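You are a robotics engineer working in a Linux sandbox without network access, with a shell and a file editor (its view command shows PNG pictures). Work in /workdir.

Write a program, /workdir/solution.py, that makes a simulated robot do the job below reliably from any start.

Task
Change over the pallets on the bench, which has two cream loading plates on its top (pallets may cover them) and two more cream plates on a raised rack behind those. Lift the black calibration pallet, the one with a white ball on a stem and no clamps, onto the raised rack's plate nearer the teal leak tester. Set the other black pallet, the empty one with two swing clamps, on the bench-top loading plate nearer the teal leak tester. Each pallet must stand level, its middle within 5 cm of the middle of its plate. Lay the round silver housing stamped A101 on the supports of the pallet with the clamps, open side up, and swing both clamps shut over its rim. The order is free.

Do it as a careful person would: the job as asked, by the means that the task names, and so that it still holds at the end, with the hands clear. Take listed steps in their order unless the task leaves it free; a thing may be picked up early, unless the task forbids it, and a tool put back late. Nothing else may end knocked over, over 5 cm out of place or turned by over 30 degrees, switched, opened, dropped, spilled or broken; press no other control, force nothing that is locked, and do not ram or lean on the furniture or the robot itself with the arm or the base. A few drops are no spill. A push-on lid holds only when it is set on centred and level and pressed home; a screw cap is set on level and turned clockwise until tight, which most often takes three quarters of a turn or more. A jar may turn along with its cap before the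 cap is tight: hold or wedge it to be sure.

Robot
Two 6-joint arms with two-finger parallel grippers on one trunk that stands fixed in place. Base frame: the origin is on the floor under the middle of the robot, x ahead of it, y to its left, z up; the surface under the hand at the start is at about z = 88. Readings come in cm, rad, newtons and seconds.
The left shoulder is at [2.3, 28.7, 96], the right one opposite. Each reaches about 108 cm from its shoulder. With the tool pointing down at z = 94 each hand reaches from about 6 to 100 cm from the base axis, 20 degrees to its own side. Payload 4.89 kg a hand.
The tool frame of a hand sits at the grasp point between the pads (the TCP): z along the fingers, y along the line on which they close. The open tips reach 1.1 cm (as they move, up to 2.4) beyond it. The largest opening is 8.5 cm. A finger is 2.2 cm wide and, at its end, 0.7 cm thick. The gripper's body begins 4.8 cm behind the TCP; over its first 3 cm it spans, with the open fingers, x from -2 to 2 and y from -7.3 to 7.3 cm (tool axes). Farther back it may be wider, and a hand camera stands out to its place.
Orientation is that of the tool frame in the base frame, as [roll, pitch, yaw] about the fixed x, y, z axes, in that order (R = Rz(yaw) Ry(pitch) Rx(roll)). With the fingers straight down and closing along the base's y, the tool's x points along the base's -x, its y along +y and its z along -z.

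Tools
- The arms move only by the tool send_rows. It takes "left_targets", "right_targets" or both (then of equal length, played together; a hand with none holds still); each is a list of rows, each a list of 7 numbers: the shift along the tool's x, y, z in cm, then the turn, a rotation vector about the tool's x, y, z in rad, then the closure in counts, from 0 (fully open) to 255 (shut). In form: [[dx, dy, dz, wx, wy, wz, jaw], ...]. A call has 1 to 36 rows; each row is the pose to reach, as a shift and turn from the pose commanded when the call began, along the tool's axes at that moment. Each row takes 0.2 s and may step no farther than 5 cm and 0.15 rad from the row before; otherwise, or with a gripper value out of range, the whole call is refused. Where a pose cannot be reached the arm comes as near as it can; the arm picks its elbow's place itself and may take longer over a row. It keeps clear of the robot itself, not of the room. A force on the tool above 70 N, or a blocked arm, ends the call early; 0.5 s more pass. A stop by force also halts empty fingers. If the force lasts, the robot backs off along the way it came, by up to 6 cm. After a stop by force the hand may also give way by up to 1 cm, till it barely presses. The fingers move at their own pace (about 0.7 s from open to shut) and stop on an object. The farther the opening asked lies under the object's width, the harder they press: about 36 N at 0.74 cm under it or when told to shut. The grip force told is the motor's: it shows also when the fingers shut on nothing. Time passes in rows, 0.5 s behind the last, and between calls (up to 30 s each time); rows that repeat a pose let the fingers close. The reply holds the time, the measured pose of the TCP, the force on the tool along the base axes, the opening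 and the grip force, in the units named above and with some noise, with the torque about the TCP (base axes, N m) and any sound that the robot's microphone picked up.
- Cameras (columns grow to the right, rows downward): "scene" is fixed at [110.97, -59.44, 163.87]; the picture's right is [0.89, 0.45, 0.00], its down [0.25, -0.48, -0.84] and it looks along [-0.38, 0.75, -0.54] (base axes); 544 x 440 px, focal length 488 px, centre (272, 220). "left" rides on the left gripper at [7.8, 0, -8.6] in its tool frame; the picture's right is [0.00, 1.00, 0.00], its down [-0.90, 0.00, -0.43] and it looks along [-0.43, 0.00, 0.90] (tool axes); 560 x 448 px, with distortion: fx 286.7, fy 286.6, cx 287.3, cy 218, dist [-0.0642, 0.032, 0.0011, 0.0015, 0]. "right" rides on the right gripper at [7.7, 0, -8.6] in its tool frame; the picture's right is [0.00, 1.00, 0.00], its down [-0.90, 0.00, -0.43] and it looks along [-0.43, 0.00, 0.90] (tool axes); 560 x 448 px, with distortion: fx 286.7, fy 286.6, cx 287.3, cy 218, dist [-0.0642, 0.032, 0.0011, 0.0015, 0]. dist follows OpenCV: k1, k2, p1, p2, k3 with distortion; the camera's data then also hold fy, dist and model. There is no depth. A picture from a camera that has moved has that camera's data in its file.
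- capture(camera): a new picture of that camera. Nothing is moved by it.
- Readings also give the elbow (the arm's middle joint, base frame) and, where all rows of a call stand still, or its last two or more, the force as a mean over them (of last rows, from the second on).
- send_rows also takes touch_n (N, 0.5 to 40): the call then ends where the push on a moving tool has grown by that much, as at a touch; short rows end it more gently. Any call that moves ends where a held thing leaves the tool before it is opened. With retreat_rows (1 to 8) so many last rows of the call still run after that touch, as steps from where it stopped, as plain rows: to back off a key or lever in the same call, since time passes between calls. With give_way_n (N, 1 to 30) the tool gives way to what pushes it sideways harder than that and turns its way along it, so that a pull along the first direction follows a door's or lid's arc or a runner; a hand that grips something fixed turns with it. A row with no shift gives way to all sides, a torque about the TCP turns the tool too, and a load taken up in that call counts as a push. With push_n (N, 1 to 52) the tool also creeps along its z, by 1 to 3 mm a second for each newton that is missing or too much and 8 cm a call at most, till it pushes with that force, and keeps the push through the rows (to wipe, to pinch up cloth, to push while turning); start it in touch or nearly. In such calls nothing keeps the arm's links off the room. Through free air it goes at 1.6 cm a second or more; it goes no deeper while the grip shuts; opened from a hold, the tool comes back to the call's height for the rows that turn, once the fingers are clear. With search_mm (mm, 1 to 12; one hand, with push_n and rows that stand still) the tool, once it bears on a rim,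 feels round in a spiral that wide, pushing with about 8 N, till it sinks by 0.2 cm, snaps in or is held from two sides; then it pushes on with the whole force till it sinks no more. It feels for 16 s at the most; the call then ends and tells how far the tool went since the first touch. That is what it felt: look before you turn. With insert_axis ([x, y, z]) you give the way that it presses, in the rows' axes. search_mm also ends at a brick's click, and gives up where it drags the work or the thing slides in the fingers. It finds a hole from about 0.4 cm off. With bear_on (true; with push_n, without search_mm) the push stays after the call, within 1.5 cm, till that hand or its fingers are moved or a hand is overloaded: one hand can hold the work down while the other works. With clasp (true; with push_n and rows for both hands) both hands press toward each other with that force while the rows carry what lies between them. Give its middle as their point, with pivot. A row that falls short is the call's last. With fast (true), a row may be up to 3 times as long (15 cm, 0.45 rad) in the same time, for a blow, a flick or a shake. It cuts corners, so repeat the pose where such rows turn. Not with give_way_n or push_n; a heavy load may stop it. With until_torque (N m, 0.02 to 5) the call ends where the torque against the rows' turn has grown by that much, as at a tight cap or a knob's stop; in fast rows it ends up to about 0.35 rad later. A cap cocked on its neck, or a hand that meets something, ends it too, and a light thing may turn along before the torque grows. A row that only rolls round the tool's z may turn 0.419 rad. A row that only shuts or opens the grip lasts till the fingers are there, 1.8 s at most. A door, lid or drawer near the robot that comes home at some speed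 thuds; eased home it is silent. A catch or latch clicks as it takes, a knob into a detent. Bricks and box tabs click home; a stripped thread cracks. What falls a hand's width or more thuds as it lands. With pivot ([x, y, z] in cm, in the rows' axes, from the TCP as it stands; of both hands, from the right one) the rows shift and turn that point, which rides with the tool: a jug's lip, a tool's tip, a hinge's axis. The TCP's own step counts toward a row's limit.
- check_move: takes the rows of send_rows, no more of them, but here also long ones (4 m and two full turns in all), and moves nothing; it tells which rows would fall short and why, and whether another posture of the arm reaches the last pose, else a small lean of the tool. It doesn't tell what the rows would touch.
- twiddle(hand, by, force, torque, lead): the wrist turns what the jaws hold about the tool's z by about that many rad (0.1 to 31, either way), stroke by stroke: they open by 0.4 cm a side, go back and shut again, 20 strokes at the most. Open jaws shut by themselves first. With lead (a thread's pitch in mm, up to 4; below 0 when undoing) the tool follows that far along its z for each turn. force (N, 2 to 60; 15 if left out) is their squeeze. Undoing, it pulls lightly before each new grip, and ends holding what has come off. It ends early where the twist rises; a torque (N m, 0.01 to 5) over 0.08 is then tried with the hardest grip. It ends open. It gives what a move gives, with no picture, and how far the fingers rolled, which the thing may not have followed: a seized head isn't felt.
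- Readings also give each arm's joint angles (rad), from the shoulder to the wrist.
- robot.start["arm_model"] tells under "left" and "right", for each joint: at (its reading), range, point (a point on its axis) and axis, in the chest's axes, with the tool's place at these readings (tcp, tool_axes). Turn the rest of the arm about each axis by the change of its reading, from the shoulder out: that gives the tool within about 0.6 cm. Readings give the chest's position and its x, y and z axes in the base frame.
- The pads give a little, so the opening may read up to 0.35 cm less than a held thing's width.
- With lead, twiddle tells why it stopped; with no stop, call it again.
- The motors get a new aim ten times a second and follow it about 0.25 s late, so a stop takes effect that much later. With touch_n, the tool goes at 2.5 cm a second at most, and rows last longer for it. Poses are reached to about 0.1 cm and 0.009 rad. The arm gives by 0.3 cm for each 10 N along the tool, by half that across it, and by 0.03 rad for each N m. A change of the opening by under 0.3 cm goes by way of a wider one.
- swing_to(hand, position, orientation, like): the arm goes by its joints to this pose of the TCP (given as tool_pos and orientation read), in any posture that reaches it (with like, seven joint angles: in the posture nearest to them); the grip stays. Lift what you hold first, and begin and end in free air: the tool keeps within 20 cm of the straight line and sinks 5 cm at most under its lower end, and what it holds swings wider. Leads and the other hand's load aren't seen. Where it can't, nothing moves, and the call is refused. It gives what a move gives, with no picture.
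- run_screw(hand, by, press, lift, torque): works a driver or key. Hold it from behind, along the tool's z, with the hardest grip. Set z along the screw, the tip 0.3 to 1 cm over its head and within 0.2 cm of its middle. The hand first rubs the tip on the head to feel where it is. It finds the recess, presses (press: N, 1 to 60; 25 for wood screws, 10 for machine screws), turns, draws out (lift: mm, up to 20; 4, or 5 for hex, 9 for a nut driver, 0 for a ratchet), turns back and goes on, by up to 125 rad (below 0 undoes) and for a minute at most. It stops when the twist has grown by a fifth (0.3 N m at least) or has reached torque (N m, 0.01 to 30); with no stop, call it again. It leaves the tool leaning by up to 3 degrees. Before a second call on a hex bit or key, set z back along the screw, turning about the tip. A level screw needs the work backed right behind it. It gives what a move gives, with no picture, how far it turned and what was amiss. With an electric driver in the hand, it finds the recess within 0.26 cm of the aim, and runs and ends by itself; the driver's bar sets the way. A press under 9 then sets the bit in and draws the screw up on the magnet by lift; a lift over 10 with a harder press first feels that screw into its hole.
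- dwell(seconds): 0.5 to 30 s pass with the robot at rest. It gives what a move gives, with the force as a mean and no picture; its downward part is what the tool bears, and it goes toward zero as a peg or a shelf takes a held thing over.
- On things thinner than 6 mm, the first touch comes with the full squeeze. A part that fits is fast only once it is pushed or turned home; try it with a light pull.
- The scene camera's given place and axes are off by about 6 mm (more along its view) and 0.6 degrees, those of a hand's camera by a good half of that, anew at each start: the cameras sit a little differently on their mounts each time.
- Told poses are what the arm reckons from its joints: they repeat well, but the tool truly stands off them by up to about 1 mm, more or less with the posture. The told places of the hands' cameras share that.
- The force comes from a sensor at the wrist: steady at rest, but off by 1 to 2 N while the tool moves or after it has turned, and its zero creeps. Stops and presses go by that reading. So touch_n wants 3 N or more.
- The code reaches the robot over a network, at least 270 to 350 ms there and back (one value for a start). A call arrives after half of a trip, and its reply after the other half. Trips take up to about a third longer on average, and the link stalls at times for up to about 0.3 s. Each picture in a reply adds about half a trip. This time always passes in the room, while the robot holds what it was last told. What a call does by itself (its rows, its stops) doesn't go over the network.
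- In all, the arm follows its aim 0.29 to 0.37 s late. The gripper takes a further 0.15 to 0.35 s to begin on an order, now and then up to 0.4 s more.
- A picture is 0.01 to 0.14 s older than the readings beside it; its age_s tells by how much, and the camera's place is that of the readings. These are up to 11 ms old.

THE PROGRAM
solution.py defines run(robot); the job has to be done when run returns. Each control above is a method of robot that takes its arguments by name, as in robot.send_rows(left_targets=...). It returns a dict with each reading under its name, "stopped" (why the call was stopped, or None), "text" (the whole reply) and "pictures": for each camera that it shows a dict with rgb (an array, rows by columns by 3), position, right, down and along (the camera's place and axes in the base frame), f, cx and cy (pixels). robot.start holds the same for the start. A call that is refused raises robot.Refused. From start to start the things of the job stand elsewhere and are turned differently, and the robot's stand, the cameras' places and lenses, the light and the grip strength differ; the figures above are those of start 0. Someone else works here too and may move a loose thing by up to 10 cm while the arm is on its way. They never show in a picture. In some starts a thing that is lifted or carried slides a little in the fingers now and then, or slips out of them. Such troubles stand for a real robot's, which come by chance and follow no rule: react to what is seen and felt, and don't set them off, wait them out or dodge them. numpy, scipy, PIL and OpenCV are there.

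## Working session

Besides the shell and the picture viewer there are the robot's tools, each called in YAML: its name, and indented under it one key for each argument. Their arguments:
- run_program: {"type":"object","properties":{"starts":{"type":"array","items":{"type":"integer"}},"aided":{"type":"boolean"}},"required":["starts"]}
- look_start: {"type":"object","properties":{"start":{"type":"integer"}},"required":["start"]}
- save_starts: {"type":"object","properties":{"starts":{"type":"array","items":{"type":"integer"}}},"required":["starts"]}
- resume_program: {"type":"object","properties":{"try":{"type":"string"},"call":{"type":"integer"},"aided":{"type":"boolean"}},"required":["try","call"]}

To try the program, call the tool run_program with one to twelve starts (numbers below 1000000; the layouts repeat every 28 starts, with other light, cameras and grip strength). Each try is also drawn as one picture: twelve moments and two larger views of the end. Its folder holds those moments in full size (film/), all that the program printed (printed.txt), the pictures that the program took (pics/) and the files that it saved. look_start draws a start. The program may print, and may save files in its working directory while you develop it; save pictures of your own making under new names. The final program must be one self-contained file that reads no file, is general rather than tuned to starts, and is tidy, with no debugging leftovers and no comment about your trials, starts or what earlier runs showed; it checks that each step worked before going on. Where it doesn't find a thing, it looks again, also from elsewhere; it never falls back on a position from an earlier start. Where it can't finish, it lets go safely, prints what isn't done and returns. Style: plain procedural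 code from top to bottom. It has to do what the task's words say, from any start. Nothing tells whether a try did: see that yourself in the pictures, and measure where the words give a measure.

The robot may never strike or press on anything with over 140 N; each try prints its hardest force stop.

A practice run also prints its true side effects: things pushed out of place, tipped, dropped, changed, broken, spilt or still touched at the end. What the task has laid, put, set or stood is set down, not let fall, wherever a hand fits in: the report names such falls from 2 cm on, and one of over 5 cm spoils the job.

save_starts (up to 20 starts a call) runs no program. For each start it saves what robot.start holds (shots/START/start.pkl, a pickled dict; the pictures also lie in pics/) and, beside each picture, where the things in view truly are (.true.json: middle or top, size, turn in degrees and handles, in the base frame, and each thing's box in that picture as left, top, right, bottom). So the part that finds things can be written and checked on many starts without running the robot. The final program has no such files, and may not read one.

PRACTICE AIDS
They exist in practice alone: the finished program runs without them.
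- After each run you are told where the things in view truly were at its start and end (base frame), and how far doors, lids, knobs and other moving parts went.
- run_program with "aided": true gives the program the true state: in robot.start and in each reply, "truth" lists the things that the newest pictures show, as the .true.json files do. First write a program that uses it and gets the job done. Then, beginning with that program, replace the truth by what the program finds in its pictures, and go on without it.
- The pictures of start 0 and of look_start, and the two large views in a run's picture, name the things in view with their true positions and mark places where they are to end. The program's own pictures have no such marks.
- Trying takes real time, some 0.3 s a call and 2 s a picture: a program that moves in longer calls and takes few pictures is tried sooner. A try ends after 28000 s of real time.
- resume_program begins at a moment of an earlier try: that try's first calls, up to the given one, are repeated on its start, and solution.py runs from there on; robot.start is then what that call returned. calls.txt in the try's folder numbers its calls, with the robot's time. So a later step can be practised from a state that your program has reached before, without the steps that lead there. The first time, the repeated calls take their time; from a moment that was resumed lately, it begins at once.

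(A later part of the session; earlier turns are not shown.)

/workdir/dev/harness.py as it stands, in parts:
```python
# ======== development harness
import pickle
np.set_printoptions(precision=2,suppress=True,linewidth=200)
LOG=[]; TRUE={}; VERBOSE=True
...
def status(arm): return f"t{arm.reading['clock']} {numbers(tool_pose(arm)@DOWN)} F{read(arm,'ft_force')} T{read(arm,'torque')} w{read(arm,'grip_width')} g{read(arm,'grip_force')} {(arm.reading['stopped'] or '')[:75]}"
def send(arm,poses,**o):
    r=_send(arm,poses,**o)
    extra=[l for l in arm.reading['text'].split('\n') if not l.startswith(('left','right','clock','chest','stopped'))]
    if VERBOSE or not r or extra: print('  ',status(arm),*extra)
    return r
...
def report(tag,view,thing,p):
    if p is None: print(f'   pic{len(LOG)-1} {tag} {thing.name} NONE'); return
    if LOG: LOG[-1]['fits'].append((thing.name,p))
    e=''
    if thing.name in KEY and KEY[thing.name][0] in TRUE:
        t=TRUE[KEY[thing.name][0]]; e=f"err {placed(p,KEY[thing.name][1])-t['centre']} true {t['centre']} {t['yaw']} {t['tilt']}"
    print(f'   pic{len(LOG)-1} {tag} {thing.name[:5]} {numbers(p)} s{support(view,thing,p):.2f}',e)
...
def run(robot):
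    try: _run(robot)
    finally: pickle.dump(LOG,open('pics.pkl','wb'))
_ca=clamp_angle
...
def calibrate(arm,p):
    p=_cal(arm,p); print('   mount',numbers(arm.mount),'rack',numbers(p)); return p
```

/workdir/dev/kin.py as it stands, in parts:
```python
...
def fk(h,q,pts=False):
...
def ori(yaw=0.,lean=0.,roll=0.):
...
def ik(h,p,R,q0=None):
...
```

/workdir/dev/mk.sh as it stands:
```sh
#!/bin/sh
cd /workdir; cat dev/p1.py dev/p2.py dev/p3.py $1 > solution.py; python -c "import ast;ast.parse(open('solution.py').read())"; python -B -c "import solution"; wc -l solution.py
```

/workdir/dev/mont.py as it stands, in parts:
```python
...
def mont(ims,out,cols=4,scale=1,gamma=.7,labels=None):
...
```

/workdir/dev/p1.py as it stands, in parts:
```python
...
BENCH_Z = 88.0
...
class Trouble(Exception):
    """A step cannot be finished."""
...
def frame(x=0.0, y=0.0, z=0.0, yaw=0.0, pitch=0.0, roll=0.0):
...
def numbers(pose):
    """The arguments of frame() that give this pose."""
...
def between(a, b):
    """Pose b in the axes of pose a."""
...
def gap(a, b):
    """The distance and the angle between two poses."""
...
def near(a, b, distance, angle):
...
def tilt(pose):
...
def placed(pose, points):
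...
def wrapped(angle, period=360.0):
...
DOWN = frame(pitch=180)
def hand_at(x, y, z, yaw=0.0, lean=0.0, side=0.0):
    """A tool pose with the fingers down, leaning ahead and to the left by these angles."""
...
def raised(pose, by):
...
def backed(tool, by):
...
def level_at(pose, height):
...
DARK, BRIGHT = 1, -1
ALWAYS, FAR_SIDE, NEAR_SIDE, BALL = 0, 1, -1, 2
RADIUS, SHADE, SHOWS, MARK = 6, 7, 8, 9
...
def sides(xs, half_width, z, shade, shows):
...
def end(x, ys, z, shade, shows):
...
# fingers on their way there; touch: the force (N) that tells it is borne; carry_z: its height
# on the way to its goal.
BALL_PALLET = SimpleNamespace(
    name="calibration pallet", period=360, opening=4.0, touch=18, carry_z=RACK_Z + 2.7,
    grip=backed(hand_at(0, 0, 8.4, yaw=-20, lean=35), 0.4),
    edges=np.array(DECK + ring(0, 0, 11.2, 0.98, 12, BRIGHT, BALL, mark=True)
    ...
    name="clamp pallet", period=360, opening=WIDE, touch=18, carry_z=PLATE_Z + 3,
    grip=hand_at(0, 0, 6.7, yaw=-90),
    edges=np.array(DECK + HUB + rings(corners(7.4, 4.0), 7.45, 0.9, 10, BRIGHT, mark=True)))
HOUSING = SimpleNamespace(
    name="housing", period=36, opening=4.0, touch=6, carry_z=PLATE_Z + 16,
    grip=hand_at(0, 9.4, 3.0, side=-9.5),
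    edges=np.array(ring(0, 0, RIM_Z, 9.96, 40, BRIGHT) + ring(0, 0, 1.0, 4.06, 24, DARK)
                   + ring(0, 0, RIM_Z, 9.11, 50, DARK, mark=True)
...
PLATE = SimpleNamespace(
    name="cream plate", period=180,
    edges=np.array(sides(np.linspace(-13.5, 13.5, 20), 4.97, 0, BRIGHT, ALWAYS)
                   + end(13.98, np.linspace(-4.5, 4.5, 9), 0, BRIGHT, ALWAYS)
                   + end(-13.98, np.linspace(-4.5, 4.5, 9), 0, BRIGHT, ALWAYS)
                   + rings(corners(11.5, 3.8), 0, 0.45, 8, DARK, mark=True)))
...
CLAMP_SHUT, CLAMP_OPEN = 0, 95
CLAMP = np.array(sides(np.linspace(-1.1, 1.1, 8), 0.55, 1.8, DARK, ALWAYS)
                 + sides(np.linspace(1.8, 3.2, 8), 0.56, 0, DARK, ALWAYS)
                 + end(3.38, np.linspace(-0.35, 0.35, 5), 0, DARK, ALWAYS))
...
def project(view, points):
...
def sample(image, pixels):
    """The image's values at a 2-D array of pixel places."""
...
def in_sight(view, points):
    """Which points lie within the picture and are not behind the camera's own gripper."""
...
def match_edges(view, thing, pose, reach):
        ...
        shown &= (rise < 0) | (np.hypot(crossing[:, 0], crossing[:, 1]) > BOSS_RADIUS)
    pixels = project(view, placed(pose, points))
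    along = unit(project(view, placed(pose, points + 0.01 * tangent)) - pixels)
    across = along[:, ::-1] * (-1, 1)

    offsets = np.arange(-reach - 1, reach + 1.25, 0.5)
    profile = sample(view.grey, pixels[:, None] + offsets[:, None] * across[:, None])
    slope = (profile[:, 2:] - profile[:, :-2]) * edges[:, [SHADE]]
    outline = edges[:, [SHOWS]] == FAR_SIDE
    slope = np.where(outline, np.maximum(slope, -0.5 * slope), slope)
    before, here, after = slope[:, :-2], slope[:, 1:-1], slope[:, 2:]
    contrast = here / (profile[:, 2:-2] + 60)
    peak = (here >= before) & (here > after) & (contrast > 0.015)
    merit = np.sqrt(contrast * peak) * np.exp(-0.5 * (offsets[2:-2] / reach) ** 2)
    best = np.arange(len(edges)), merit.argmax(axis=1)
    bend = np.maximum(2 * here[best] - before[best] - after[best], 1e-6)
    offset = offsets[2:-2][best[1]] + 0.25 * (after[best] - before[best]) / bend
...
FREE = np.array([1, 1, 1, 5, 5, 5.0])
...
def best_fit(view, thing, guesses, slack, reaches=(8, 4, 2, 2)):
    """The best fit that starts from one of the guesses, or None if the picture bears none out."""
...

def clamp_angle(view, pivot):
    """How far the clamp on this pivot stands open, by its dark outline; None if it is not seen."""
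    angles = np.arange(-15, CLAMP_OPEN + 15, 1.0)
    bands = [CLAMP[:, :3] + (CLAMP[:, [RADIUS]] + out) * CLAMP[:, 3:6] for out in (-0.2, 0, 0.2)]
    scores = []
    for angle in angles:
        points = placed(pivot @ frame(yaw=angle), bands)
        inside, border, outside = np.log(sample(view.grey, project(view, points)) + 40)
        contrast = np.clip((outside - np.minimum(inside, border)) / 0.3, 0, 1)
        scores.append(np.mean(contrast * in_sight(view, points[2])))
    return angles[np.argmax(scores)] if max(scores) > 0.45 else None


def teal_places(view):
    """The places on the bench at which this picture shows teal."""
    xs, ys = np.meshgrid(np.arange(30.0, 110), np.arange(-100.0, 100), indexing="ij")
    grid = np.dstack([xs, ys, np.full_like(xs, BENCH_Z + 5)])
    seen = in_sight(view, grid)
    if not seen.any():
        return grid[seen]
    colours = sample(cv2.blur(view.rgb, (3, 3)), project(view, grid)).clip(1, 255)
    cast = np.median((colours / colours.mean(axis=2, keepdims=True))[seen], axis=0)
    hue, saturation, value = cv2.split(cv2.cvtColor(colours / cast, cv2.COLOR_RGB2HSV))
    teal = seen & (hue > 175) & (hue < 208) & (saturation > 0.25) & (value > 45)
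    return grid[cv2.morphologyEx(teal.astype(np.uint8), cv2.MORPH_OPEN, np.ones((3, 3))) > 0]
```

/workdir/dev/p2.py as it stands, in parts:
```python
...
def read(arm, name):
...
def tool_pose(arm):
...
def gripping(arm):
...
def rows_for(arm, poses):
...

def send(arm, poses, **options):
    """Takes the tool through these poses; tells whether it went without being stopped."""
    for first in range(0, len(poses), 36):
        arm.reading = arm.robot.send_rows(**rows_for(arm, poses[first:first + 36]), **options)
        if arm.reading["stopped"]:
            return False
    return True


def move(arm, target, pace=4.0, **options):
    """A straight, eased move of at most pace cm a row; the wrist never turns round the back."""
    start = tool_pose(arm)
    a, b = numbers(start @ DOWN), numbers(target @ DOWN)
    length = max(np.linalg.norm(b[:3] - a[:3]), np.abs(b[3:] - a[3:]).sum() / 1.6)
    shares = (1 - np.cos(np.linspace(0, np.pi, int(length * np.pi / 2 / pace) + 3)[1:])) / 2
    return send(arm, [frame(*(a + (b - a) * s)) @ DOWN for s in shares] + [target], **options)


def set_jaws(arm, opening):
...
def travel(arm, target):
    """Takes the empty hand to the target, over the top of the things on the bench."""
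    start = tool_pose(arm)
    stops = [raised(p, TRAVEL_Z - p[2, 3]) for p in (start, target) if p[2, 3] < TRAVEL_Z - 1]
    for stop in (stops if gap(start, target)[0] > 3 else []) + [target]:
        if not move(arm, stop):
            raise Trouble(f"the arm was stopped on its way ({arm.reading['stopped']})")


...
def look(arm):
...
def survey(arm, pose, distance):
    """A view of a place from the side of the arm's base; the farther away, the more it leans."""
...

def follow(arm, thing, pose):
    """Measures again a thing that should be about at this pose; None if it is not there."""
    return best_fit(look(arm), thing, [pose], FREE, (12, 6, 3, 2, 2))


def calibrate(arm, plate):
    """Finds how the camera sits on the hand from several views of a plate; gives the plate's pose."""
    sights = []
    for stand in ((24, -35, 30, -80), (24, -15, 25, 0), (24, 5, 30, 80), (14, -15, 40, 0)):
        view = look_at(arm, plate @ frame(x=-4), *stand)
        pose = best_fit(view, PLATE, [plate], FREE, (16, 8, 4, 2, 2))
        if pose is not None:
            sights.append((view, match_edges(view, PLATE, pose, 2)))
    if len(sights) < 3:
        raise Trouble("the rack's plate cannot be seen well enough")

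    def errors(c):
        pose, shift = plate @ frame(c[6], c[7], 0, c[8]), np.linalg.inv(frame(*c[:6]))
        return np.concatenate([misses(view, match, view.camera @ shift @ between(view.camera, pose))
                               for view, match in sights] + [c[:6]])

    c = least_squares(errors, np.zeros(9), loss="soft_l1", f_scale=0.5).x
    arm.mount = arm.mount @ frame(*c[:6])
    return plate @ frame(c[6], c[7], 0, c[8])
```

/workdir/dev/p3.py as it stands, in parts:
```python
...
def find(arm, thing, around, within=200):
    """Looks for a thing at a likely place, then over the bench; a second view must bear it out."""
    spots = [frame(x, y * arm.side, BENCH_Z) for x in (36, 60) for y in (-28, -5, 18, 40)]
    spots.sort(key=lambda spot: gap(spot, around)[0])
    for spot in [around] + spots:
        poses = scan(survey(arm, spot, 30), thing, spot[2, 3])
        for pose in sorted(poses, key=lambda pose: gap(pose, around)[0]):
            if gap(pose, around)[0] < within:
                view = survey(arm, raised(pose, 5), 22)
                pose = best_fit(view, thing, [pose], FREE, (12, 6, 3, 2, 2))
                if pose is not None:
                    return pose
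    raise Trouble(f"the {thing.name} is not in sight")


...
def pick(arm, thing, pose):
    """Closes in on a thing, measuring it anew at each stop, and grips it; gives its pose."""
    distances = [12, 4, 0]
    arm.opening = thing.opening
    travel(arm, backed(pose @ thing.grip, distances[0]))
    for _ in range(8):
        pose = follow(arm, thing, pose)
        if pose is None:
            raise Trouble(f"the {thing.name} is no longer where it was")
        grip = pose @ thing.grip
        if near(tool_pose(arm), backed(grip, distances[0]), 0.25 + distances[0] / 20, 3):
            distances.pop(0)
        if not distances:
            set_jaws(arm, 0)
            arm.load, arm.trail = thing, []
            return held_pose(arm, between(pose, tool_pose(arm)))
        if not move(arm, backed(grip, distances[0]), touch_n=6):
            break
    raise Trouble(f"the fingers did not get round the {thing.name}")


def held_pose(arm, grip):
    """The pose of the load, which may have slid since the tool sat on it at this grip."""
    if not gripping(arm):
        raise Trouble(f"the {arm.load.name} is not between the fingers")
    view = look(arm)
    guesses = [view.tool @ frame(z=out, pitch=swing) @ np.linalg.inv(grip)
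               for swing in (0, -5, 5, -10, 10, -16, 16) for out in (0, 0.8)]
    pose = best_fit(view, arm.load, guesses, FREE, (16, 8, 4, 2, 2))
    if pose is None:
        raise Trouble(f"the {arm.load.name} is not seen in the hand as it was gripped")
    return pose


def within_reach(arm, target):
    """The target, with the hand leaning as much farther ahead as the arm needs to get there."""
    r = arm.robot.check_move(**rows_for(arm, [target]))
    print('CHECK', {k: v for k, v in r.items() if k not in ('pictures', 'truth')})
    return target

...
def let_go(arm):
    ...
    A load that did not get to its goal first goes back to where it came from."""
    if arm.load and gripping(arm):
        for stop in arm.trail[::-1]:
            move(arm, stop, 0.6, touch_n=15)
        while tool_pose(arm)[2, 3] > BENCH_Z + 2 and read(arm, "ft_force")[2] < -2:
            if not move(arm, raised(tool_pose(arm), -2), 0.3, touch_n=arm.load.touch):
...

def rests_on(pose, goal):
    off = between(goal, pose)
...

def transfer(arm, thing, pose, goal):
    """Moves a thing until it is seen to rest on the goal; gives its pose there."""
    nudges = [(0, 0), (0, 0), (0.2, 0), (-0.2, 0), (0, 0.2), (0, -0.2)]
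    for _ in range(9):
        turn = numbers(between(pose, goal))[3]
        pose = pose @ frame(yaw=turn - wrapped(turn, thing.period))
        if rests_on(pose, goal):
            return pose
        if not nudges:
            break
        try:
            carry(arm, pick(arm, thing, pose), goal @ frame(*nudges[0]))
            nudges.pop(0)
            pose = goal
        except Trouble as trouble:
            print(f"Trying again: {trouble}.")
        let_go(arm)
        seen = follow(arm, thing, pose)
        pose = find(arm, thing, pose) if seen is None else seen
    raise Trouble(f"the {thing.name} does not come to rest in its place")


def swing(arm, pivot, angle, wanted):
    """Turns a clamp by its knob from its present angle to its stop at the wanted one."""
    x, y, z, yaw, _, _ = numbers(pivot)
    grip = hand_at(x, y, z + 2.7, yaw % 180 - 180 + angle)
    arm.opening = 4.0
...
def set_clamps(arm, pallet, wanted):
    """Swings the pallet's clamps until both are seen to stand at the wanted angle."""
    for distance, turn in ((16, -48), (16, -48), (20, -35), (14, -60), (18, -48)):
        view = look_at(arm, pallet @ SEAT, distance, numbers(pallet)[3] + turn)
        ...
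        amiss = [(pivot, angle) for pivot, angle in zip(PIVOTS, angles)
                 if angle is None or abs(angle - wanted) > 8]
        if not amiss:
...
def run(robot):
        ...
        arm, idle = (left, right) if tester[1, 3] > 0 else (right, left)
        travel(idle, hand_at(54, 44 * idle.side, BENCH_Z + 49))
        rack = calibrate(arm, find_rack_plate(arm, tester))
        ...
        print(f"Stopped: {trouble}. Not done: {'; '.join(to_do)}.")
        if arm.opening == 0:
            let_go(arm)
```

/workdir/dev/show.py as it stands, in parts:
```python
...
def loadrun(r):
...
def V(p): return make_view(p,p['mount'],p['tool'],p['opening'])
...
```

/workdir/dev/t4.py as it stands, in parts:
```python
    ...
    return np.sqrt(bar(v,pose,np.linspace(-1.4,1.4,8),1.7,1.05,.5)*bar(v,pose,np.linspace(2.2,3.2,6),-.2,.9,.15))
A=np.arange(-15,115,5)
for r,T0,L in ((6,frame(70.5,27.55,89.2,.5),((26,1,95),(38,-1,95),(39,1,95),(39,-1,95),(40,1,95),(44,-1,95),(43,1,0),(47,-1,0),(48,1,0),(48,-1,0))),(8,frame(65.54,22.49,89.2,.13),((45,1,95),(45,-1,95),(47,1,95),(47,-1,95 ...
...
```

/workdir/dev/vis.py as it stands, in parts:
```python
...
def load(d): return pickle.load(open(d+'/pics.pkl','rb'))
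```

```bash
cd /workdir; cat > dev/t6.py <<'E'
import sys; sys.path.insert(0,'dev')
from show import *
ims=[]
for r,T0,L in ((6,frame(70.5,27.55,89.3,.5),((26,1,95),(39,-1,95),(48,-1,0))),(8,frame(65.54,22.49,89.27,.13),((45,1,95),(45,-1,95),(47,1,95),(47,-1,95),(44,1,95)))):
  P=loadrun(r)
  for i,s,a in L:
    v=V(P[i]); T=T0@frame(8.9*s,8*s,11.5,132+90*s)@frame(yaw=a)
    c=project(v,placed(T,[(.8,0,.8)]))[0]; k=3; h=55
    M=np.array([[k,0,-(c[0]-h)*k],[0,k,-(c[1]-h)*k]])
    im=cv2.warpAffine(P[i]['rgb'],M,(2*h*k,2*h*k),flags=cv2.INTER_CUBIC)
    e=between(T,v.camera)[:3,3]; sg=np.sign(e[1])
    for pts,col in (([(x,y*sg,z) for x in (1.9,2.3,2.7,3.1) for y,z in ((-.56,0),(.56,-.45))],(0,255,0)),([(x,y*sg,z) for x in (-1,-.5,0,.5,1) for y,z in ((-.55,2.),(.55,1.1))],(255,0,0))):
        for u in project(v,placed(T,pts)): cv2.circle(im,tuple((M@np.r_[u,1]).round().astype(int).tolist()),2,col,-1)
    ims.append(im)
mont(ims,'tmp/m.png',4,1)
E
python dev/t6.py
```

```text
(no output)
```

View /workdir/tmp/m.png

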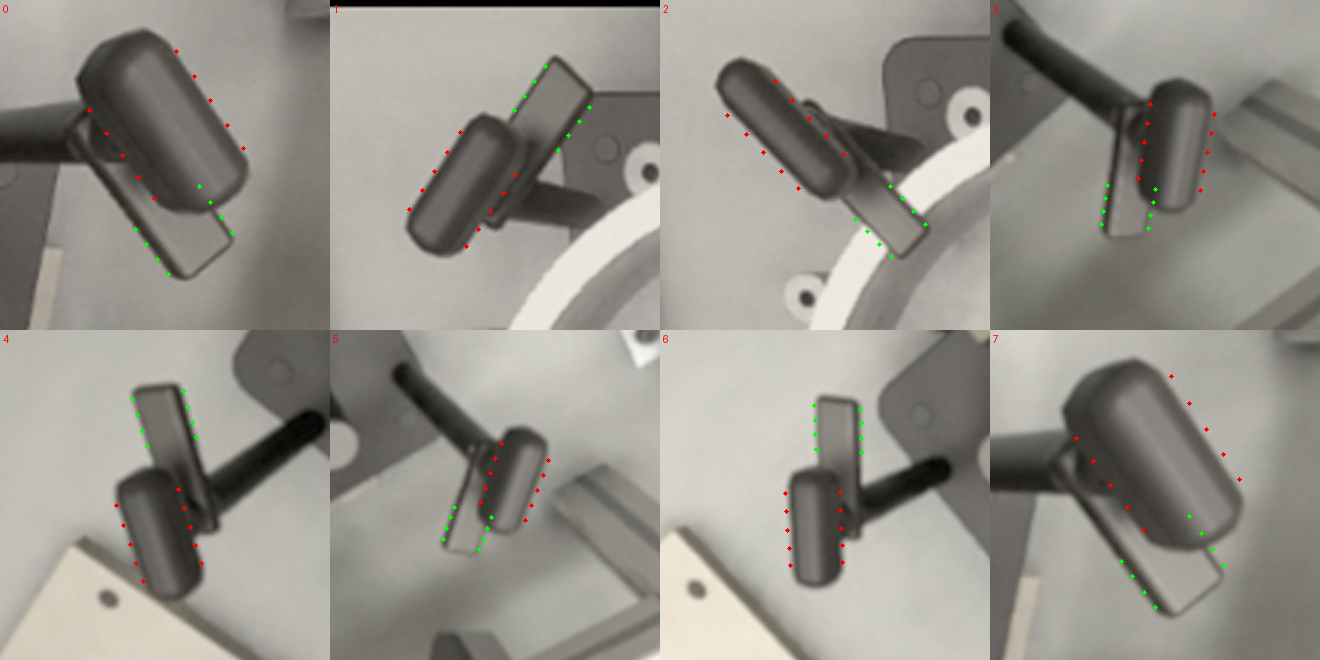

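```bash
cd /workdir; python - <<'E'
s=open('dev/t4.py').read()
a=s.index('def bar'); b=s.index('A=np.arange')
s=s[:a]+'''CLAMP = np.array(sides(np.linspace(-1.1, 1.1, 8), 0.55, 1.8, DARK, FAR_SIDE)
                 + sides(np.linspace(-1.1, 1.1, 4), 0.55, 1.0, DARK, NEAR_SIDE)
                 + sides(np.linspace(2.2, 3.2, 6), 0.56, 0, DARK, FAR_SIDE)
                 + sides(np.linspace(1.6, 3.2, 9), 0.56, -0.45, DARK, NEAR_SIDE)
                 + end(3.38, np.linspace(-0.35, 0.35, 4), 0, DARK, ALWAYS)
                 + end(-1.65, np.linspace(-0.2, 0.2, 3), 1.4, DARK, ALWAYS))
def score(v,T,a):
    pose=T@frame(yaw=a); E=CLAMP
    bands=np.array([E[:, :3] + (E[:, [RADIUS]] + out) * E[:, 3:6] for out in (-0.2,-.1, 0, 0.2)])
    facing=np.sum(E[:,3:6]*(between(pose,v.camera)[:3,3]-bands[2]),axis=1)
    pts=placed(pose,bands[:,facing*E[:,SHOWS]<=0])
    g=np.log(sample(v.grey,project(v,pts))+40)
    return (np.clip((g[3]-g[:3].min(0))/.15,0,1)*in_sight(v,pts[3])).mean()
'''+s[b:]
s=s.replace("print(i,s,a,'\\t',A[sc.argmax()]","B=np.arange(-15,110); sb=np.array([score(v,T,b) for b in B]); print(i,s,a,'\\t',B[sb.argmax()],'%.2f'%sb.max()")
open('dev/t4.py','w').write(s)
E
python dev/t4.py
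```

```text
26 1 95 	 95 0.98 [23 16 15 10 12 14 22 23 13 12 15 11 11 16 32 22 27 35 41 44 41 67 96 81 41 55]
38 -1 95 	 92 0.60 [17 21 21 15 16 20 23 24 21 16 14 25 31 37 43 39 36 35 38 32 48 48 38 31 31 27]
39 1 95 	 95 0.56 [16 26 18 15 15 11 13 12 15 19 25 31 35 36 27 13 14 20 19 15 21 46 55 50 18 19]
39 -1 95 	 93 0.96 [13 12 12  7  8 10 12 13 14 33 37 45 46 58 64 52 41 43 52 48 44 60 94 80 44 32]
40 1 95 	 93 0.82 [26 29 23 20 27 36 34 32 21 27 31 46 55 44 39 34 30 33 44 52 63 80 77 56 46 43]
44 -1 95 	 98 0.72 [29 30 20 13  7 10 14 15 13 12 17 18 26 34 48 50 38 42 40 42 51 57 69 61 66 57]
43 1 0 	 6 0.83 [30 27 43 73 81 58 38 29 26 19 16 14 30 47 59 61 54 50 38 31 39 59 62 59 57 51]
47 -1 0 	 5 0.95 [46 49 65 92 94 57 47 41 37 29 30 46 50 52 44 30 24 17 11  9 11  6  4  4  8  9]
48 1 0 	 -5 0.82 [37 60 81 76 55 31 17 14 12 15 22 28 33 34 25 14  5  5  5  7  8  9 11 11 12 14]
48 -1 0 	 -1 0.93 [43 52 71 91 80 53 52 46 38 37 44 51 52 60 61 41 28 24 32 28 14 13 16 15 13 11]
45 1 95 	 97 0.72 [37 31 33 29 21 18 16 16 16 15 17 20 24 23 20 21 22 31 36 29 34 61 69 60 37 39]
45 -1 95 	 96 0.94 [ 9  6  5  3  4  9 18 32 47 61 63 59 52 37 30 29 25 27 44 30 39 77 92 86 46 37]
47 1 95 	 96 0.85 [47 35 27 21 20 11 10  9  8 12 12 15 18 22 27 27 29 38 46 39 49 73 83 67 44 33]
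47 -1 95 	 92 0.97 [ 8  9  8  6  4  9 13 20 39 50 59 59 51 33 29 28 31 35 49 40 48 84 96 93 51 38]
```

```bash
cd /workdir; python - <<'E'
def sub(s,a,b):
    assert a in s,a
    return s.replace(a,b)
def cut(s,a,b,new):
    i=s.index(a); j=s.index(b,i); return s[:i]+new+s[j:]
s=open('dev/p1.py').read()
s=cut(s,'CLAMP = np.array(','\n\n# -----','''CLAMP = np.array(sides(np.linspace(-1.1, 1.1, 8), 0.55, 1.8, DARK, FAR_SIDE)
                 + sides(np.linspace(-1.1, 1.1, 4), 0.55, 1.0, DARK, NEAR_SIDE)
                 + sides(np.linspace(2.2, 3.2, 6), 0.56, 0, DARK, FAR_SIDE)
                 + sides(np.linspace(1.6, 3.2, 9), 0.56, -0.45, DARK, NEAR_SIDE)
                 + end(3.38, np.linspace(-0.35, 0.35, 4), 0, DARK, ALWAYS)
                 + end(-1.65, np.linspace(-0.2, 0.2, 3), 1.4, DARK, ALWAYS))
''')
s=cut(s,'def clamp_angle','def teal_places','''def clamp_angle(view, pivot):
    """How far the clamp on this pivot stands open, by its dark outline; None if it is not seen."""
    bands = np.array([CLAMP[:, :3] + (CLAMP[:, [RADIUS]] + out) * CLAMP[:, 3:6]
                      for out in (0, -0.1, -0.2, 0.2)])
    best, needed = None, 0.6
    for angle in range(CLAMP_SHUT - 6, CLAMP_OPEN + 7):
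        pose = pivot @ frame(yaw=angle)
        facing = np.sum(CLAMP[:, 3:6] * (between(pose, view.camera)[:3, 3] - bands[0]), axis=1)
        points = placed(pose, bands[:, facing * CLAMP[:, SHOWS] <= 0])
        *inside, outside = np.log(sample(view.grey, project(view, points)) + 40)
        contrast = np.clip((outside - np.min(inside, axis=0)) / 0.15, 0, 1)
        score = np.mean(contrast * in_sight(view, points[-1]))
        if score > needed:
            best, needed = angle, score
    return best


''')
s=sub(s,'outline = edges[:, [SHOWS]] == FAR_SIDE','outline = np.isin(edges[:, [SHOWS]], (FAR_SIDE, BALL))')
open('dev/p1.py','w').write(s)

s=open('dev/p2.py').read()
s=cut(s,'def send(','def move(','''def send(arm, poses, **options):
    """Takes the tool through these poses; tells whether it got there without being stopped."""
    for first in range(0, len(poses), 36):
        part = poses[first:first + 36]
        arm.reading = arm.robot.send_rows(**rows_for(arm, part), **options)
        if arm.reading["stopped"] or not near(tool_pose(arm), part[-1], 0.9, 2):
            return False
    return True


''')
s=sub(s,'''        if not move(arm, stop):
            raise''','''        move(arm, stop)
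        if arm.reading["stopped"]:
            raise''')
s=cut(s,'def follow(','def calibrate(','''def refit(view, thing, pose, others=()):
    """Measures a thing that should be about at this pose, or one of the others; None if it is not."""
    shifts = np.diag([0.7, 0.7, 0.7, 4, 4, 4])
    guesses = [pose, *others] + [pose @ frame(*shift) for shift in np.r_[shifts, -shifts]]
    return best_fit(view, thing, guesses, FREE, (20, 20, 10, 10, 5, 2, 2))


''')
s=sub(s,'best_fit(view, PLATE, [plate], FREE, (16, 8, 4, 2, 2))','refit(view, PLATE, plate)')
open('dev/p2.py','w').write(s)

s=open('dev/p3.py').read()
s=sub(s,'''                view = survey(arm, raised(pose, 5), 22)
                pose = best_fit(view, thing, [pose], FREE, (12, 6, 3, 2, 2))
''','''                pose = refit(survey(arm, raised(pose, 5), 22), thing, pose)
''')
s=s.replace('follow(arm, thing, pose)','refit(look(arm), thing, pose)')
s=cut(s,'    view = look(arm)\n    guesses','    if pose is None','''    pose, *swung = [tool_pose(arm) @ frame(pitch=angle) @ np.linalg.inv(grip)
                    for angle in (0, -7, 7, -14, 14, -22, 22)]
    pose = refit(look(arm), arm.load, pose, swung)
''')
s=cut(s,'def within_reach','def rests_on','''def droop(pose):
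    """How far the low edge of a tilted load hangs under its middle."""
    return 12.5 * np.sin(np.radians(tilt(pose)))


def aim(thing, grip, place):
    """The tool pose that holds a thing over a place, as level as the hand's least lean allows."""
    _, _, _, yaw, pitch, side = numbers(place @ grip @ DOWN)
    target = hand_at(0, 0, 0, yaw, max(-pitch, thing.least_lean), side)
    hanging = target @ np.linalg.inv(grip)
    target[:3, 3] = place[:3, 3] - hanging[:3, 3]
    return raised(target, droop(between(place, hanging)))


def steer(arm, pose, place, distance, angle, touch=10):
    """Takes the load to a place, making up for how it hangs in the fingers; gives its pose."""
    for attempt in range(6):
        grip = between(pose, tool_pose(arm))
        target = aim(arm.load, grip, place)
        leeway = 1 + attempt / 2
        if near(tool_pose(arm), target, distance * leeway, angle * leeway):
            return pose
        move(arm, target, 1.5, touch_n=touch)
        pose = held_pose(arm, grip)
    raise Trouble(f"the {arm.load.name} does not follow the hand")


def carry(arm, pose, goal):
    """Lifts the load and brings it to just over the goal; gives its pose there."""
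    stops = [raised(pose, 2)]
    if gap(pose, goal)[0] > 3:
        stops += [level_at(p, max(arm.load.carry_z, p[2, 3] + 2)) for p in (pose, goal)]
    for stop in stops:
        pose = steer(arm, pose, stop, 0.5, 2, 10 if arm.trail else 2 * arm.load.touch)
        arm.trail.append(tool_pose(arm))
    return steer(arm, pose, raised(goal, 1.4), 0.08, 0.5)


def lower(arm, pose, goal):
    """Lowers the load until it is borne; one that hangs tilted is rolled flat on its low edge."""
    tool = tool_pose(arm)
    x, y, z = (goal @ between(pose, tool))[:3, 3] - tool[:3, 3]
    depths = np.arange(0.15, 1 - z, 0.15)
    shares = np.clip(1 + (depths + z) / (droop(pose) + 0.15), 0, 1)
    send(arm, [frame(x * share, y * share, -depth) @ tool for depth, share in zip(depths, shares)],
         touch_n=arm.load.touch)
    if not arm.reading["stopped"]:
        raise Trouble(f"nothing bears the {arm.load.name} at its goal")


def put_back(arm):
    """Takes the load back the way it came and lowers it until it is borne."""
    for stop in arm.trail[::-1]:
        move(arm, stop, 1.5, touch_n=2 * arm.load.touch)
    tool = tool_pose(arm)
    depths = np.arange(0.3, tool[2, 3] - BENCH_Z, 0.3)
    send(arm, [raised(tool, -depth) for depth in depths], touch_n=arm.load.touch)


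def let_go(arm):
    set_jaws(arm, arm.load.opening if arm.load else max(arm.opening, 4.0))
    arm.load = None
    move(arm, backed(tool_pose(arm), 12), touch_n=15)


''')
s=cut(s,'def transfer(','def swing(','''def transfer(arm, thing, pose, goal):
    """Moves a thing until it is seen to rest on the goal; gives its pose there."""
    nudges = [(0, 0), (0, 0), (0.2, 0), (-0.2, 0), (0, 0.2), (0, -0.2)]
    for facing in (0, 0, -36, 36, 0, -72, 0, 0, 0):
        if rests_on(pose, goal) or not nudges:
            break
        turn = (numbers(goal)[3] if gap(pose, goal)[0] < 12 else facing) - numbers(pose)[3]
        pose = pose @ frame(yaw=turn - wrapped(turn, thing.period))
        place = goal @ frame(*nudges[0])
        try:
            lower(arm, carry(arm, pick(arm, thing, pose), place), place)
            nudges.pop(0)
            pose = goal
        except Trouble as trouble:
            print(f"Trying again: {trouble}.")
            if gripping(arm):
                put_back(arm)
        let_go(arm)
        seen = refit(look(arm), thing, pose)
        pose = find(arm, thing, pose) if seen is None else seen
    if not rests_on(pose, goal):
        raise Trouble(f"the {thing.name} does not come to rest in its place")
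    return pose


''')
s=sub(s,'((16, -48), (16, -48), (20, -35), (14, -60), (18, -48))','((20, -40), (20, -40), (16, -55), (23, -25), (18, -48))')
s=sub(s,'abs(angle - wanted) > 8','abs(angle - wanted) > 10')
s=sub(s,'hand_at(54, 44 * idle.side, BENCH_Z + 49)','hand_at(54, 34 * idle.side, BENCH_Z + 72, lean=60)')
s=sub(s,'''        if arm.opening == 0:
            let_go(arm)''','''        if arm.load and gripping(arm):
            put_back(arm)
        if arm.opening == 0:
            let_go(arm)''')
open('dev/p3.py','w').write(s)

s=open('dev/p1.py').read()
s=sub(s,'''    grip=backed(hand_at(0, 0, 8.4, yaw=-20, lean=35), 0.4),''','''    grip=backed(hand_at(0, 0, 7.8, yaw=-20, lean=35), 0.4), least_lean=34,''')
s=sub(s,'''yaw=-90),\n''','''yaw=-90), least_lean=-25,\n''')
s=sub(s,'''side=-9.5),\n''','''side=-9.5), least_lean=-25,\n''')
s=sub(s,'# on the way to its goal.','# on the way to its goal; least_lean: of the hand, for the arm to reach that goal.')
open('dev/p1.py','w').write(s)

s=open('dev/harness.py').read()
s=sub(s,'import pickle\n','''import pickle,builtins
_LOGF=[]
def dprint(*a): _LOGF.append(' '.join(map(str,a)))
def print(*a): dprint(*a); builtins.print(*a)
''')
s=sub(s,"if VERBOSE or not r or extra: print('  ',status(arm),*extra)","(print if extra else dprint)('  ',status(arm),*extra)")
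s=s.replace("print(f'   pic","dprint(f'   pic").replace("print('   mount'","dprint('   mount'")
s=sub(s,"finally: pickle.dump(LOG,open('pics.pkl','wb'))","finally: pickle.dump(LOG,open('pics.pkl','wb')); open('log.txt','w').write('\\n'.join(_LOGF)+'\\n')")
open('dev/harness.py','w').write(s)
import sys; sys.path.insert(0,'dev')
from kin import *
q,e=ik('right',np.array((54,-34,160.)),ori(0,60)); print(np.degrees(q).round(),e); print(fk('right',q,True).round())
E
dev/mk.sh dev/harness.py
```

```text
[-12. -13.  -0.  61. 108.  80.  -6.] 5.2349582773937665e-08
[[  6. -42.  96.]
 [  9. -28.  96.]
 [  9. -28.  96.]
 [ -3. -39. 137.]
 [ 25. -45. 163.]
 [ 28. -33. 163.]
 [ 42. -34. 167.]]
776 solution.py
```

run_program:
  starts: [1,2,3]
  aided: true

```text
start 1: the program ran to its end; ended at 328 s after 113 calls; force stops 0; side effects: none; picture: runs/011_start1/film.png
truly, at the start (base frame, cm): calibration pallet middle [62.9, 22.5, 95.3], turned -90.0 degrees; left buffer slot top [97.8, 22.5, 101.0], turned -90.0 degrees; fixture pallet middle [62.8, -2.5, 94.7], turned -90.0 degrees; left loading station top [65.5, 22.5, 89.2], turned -90.0 degrees; cast housing middle [38.7, -29.8, 89.7], turned -157.0 degrees; seat of pallet twenty-two top [65.5, -2.5, 96.7], turned -90.0 degrees; left swing clamp of pallet twenty-two middle [74.7, 5.2, 101.6], turned to 95.0 degrees (shut 0.0, open 95.0); right swing clamp of pallet twenty-two middle [56.3, -10.2, 101.6], turned to 95.0 degrees (shut 0.0, open 95.0)
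truly, at the end (base frame, cm): calibration pallet middle [95.2, 22.5, 107.1], turned -90.0 degrees; left buffer slot top [97.8, 22.5, 101.0], turned -90.0 degrees; fixture pallet middle [62.9, 22.5, 94.7], turned -90.0 degrees; left loading station top [65.5, 22.5, 89.2], turned -90.0 degrees; cast housing middle [65.6, 22.5, 98.4], turned -84.0 degrees; seat of pallet twenty-two top [65.5, 22.5, 96.7], turned -90.0 degrees; left swing clamp of pallet twenty-two middle [74.1, 30.2, 101.6], turned to 0.0 degrees (shut 0.0, open 95.0); right swing clamp of pallet twenty-two middle [56.9, 14.8, 101.6], turned to -0.0 degrees (shut 0.0, open 95.0); lid latch middle [60.0, 43.8, 101.2], turned to 0.0 degrees (shut 0.0, open 95.0); tester reset button middle [52.2, 48.0, 94.4], slid to -0.0 (shut 0.0, open 0.3); leak tester lid middle [70.9, 57.0, 98.9], turned to -0.0 degrees (shut 0.0, open 100.0); leak test button middle [52.2, 53.0, 94.4], slid to -0.0 (shut 0.0, open 0.3)
truly, parts that move: left swing clamp of pallet twenty-two turns from 0 (shut) to 95 (open) degrees: 95 at the start, -0 to 95 on the way, 0 at the end; right swing clamp of pallet twenty-two turns from 0 (shut) to 95 (open) degrees: 95 at the start, -0 to 95 on the way, -0 at the end; lid latch turns from 0 (shut) to 95 (open) degrees: 0 at the start, 0 to 0 on the way, 0 at the end; leak tester lid turns from 0 (shut) to 100 (open) degrees: -0 at the start, -0 to -0 on the way, -0 at the end; tester reset button slides from 0 (shut) to 3 (open) mm: -0 at the start, -0 to -0 on the way, -0 at the end; leak test button slides from 0 (shut) to 3 (open) mm: -0 at the start, -0 to -0 on the way, -0 at the end; probe carriage slides from 0 (shut) to 90 (open) mm: 0 at the start, 0 to 0 on the way, 0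 at the end; probe plunger slides from 0 (shut) to 60 (open) mm: -0 at the start, -0 to -0 on the way, -0 at the end
Done: both pallets are in place and the housing is clamped.

start 2: the program ran to its end; ended at 327 s after 114 calls; force stops 0; side effects: none; picture: runs/011_start2/film.png
truly, at the start (base frame, cm): calibration pallet middle [62.9, 27.5, 95.3], turned -90.0 degrees; left buffer slot top [97.8, 27.5, 101.0], turned -90.0 degrees; fixture pallet middle [62.9, 2.5, 94.7], turned -90.0 degrees; left loading station top [65.5, 27.5, 89.2], turned -90.0 degrees; cast housing middle [32.0, -16.7, 89.7], turned -19.0 degrees; seat of pallet twenty-two top [65.5, 2.5, 96.7], turned -90.0 degrees; left swing clamp of pallet twenty-two middle [74.7, 10.2, 101.6], turned to 95.0 degrees (shut 0.0, open 95.0); right swing clamp of pallet twenty-two middle [56.3, -5.2, 101.6], turned to 95.0 degrees (shut 0.0, open 95.0); probe plunger middle [73.0, -30.0, 104.2], slid to -0.0 (shut 0.0, open 6.0); probe carriage middle [79.1, -29.8, 114.7], slid to 0.0 (shut 0.0, open 9.0)
truly, at the end (base frame, cm): calibration pallet middle [95.2, 27.5, 107.1], turned -90.0 degrees; left buffer slot top [97.8, 27.5, 101.0], turned -90.0 degrees; fixture pallet middle [62.9, 27.5, 94.7], turned -90.0 degrees; cast housing middle [65.6, 27.5, 98.4], turned 25.0 degrees; seat of pallet twenty-two top [65.5, 27.5, 96.7], turned -90.0 degrees; left swing clamp of pallet twenty-two middle [74.1, 35.3, 101.6], turned to 0.0 degrees (shut 0.0, open 95.0); right swing clamp of pallet twenty-two middle [56.9, 19.7, 101.6], turned to -0.0 degrees (shut 0.0, open 95.0); lid latch middle [60.0, 48.8, 101.2], turned to 0.0 degrees (shut 0.0, open 95.0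); leak tester lid middle [70.9, 62.0, 98.9], turned to -0.0 degrees (shut 0.0, open 100.0)
truly, parts that move: left swing clamp of pallet twenty-two turns from 0 (shut) to 95 (open) degrees: 95 at the start, -0 to 95 on the way, 0 at the end; right swing clamp of pallet twenty-two turns from 0 (shut) to 95 (open) degrees: 95 at the start, -0 to 95 on the way, -0 at the end; probe plunger slides from 0 (shut) to 60 (open) mm: -0 at the start, -0 to -0 on the way, -0 at the end; probe carriage slides from 0 (shut) to 90 (open) mm: 0 at the start, 0 to 0 on the way, 0 at the end; lid latch turns from 0 (shut) to 95 (open) degrees: 0 at the start, 0 to 0 on the way, 0 at the end; leak tester lid turns from 0 (shut) to 100 (open) degrees: -0 at the start, -0 to -0 on the way, -0 at the end; tester reset button slides from 0 (shut) to 3 (open) mm: -0 at the start, -0 to -0 on the way, -0 at the end; leak test button slides from 0 (shut) to 3 (open) mm: -0 at the start, -0 to -0 on the way, -0 at the end
Done: both pallets are in place and the housing is clamped.

start 3: the program ran to its end; ended at 385 s after 141 calls; force stops 0; side effects: none; picture: runs/011_start3/film.png
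truly, at the start (base frame, cm): calibration pallet middle [62.9, 22.5, 95.3], turned -90.0 degrees; left buffer slot top [97.8, 22.5, 101.0], turned -90.0 degrees; fixture pallet middle [62.8, -2.5, 94.7], turned -90.0 degrees; left loading station top [65.5, 22.5, 89.2], turned -90.0 degrees; cast housing middle [35.3, -32.5, 89.7], turned -62.0 degrees; seat of pallet twenty-two top [65.5, -2.5, 96.7], turned -90.0 degrees; left swing clamp of pallet twenty-two middle [74.7, 5.2, 101.6], turned to 95.0 degrees (shut 0.0, open 95.0); right swing clamp of pallet twenty-two middle [56.3, -10.2, 101.6], turned to 95.0 degrees (shut 0.0, open 95.0)
truly, at the end (base frame, cm): calibration pallet middle [95.1, 22.5, 107.1], turned -90.0 degrees; left buffer slot top [97.8, 22.5, 101.0], turned -90.0 degrees; fixture pallet middle [62.9, 22.5, 94.7], turned -90.0 degrees; cast housing middle [65.6, 22.4, 98.4], turned -12.0 degrees; seat of pallet twenty-two top [65.5, 22.5, 96.7], turned -90.0 degrees; left swing clamp of pallet twenty-two middle [74.1, 30.2, 101.6], turned to 0.0 degrees (shut 0.0, open 95.0); right swing clamp of pallet twenty-two middle [56.9, 14.8, 101.6], turned to -0.0 degrees (shut 0.0, open 95.0); lid latch middle [60.0, 43.8, 101.2], turned to 0.0 degrees (shut 0.0, open 95.0); tester reset button middle [52.2, 48.0, 94.4], slid to -0.0 (shut 0.0, open 0.3); leak tester lid middle [70.9, 57.0, 98.9], turned to -0.0 degrees (shut 0.0, open 100.0); leak test button middle [52.2, 53.0, 94.4], slid to -0.0 (shut 0.0, open 0.3)
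truly, parts that move: left swing clamp of pallet twenty-two turns from 0 (shut) to 95 (open) degrees: 95 at the start, -0 to 95 on the way, 0 at the end; right swing clamp of pallet twenty-two turns from 0 (shut) to 95 (open) degrees: 95 at the start, -0 to 95 on the way, -0 at the end; lid latch turns from 0 (shut) to 95 (open) degrees: 0 at the start, 0 to 0 on the way, 0 at the end; leak tester lid turns from 0 (shut) to 100 (open) degrees: -0 at the start, -0 to -0 on the way, -0 at the end; tester reset button slides from 0 (shut) to 3 (open) mm: -0 at the start, -0 to -0 on the way, -0 at the end; leak test button slides from 0 (shut) to 3 (open) mm: -0 at the start, -0 to -0 on the way, -0 at the end; probe plunger slides from 0 (shut) to 60 (open) mm: -0 at the start, -0 to -0 on the way, -0 at the end; probe carriage slides from 0 (shut) to 90 (open) mm: 0 at the start, 0 to 0 on the way, 0 at the end
Trying again: the fingers did not get round the housing.
Done: both pallets are in place and the housing is clamped.
```

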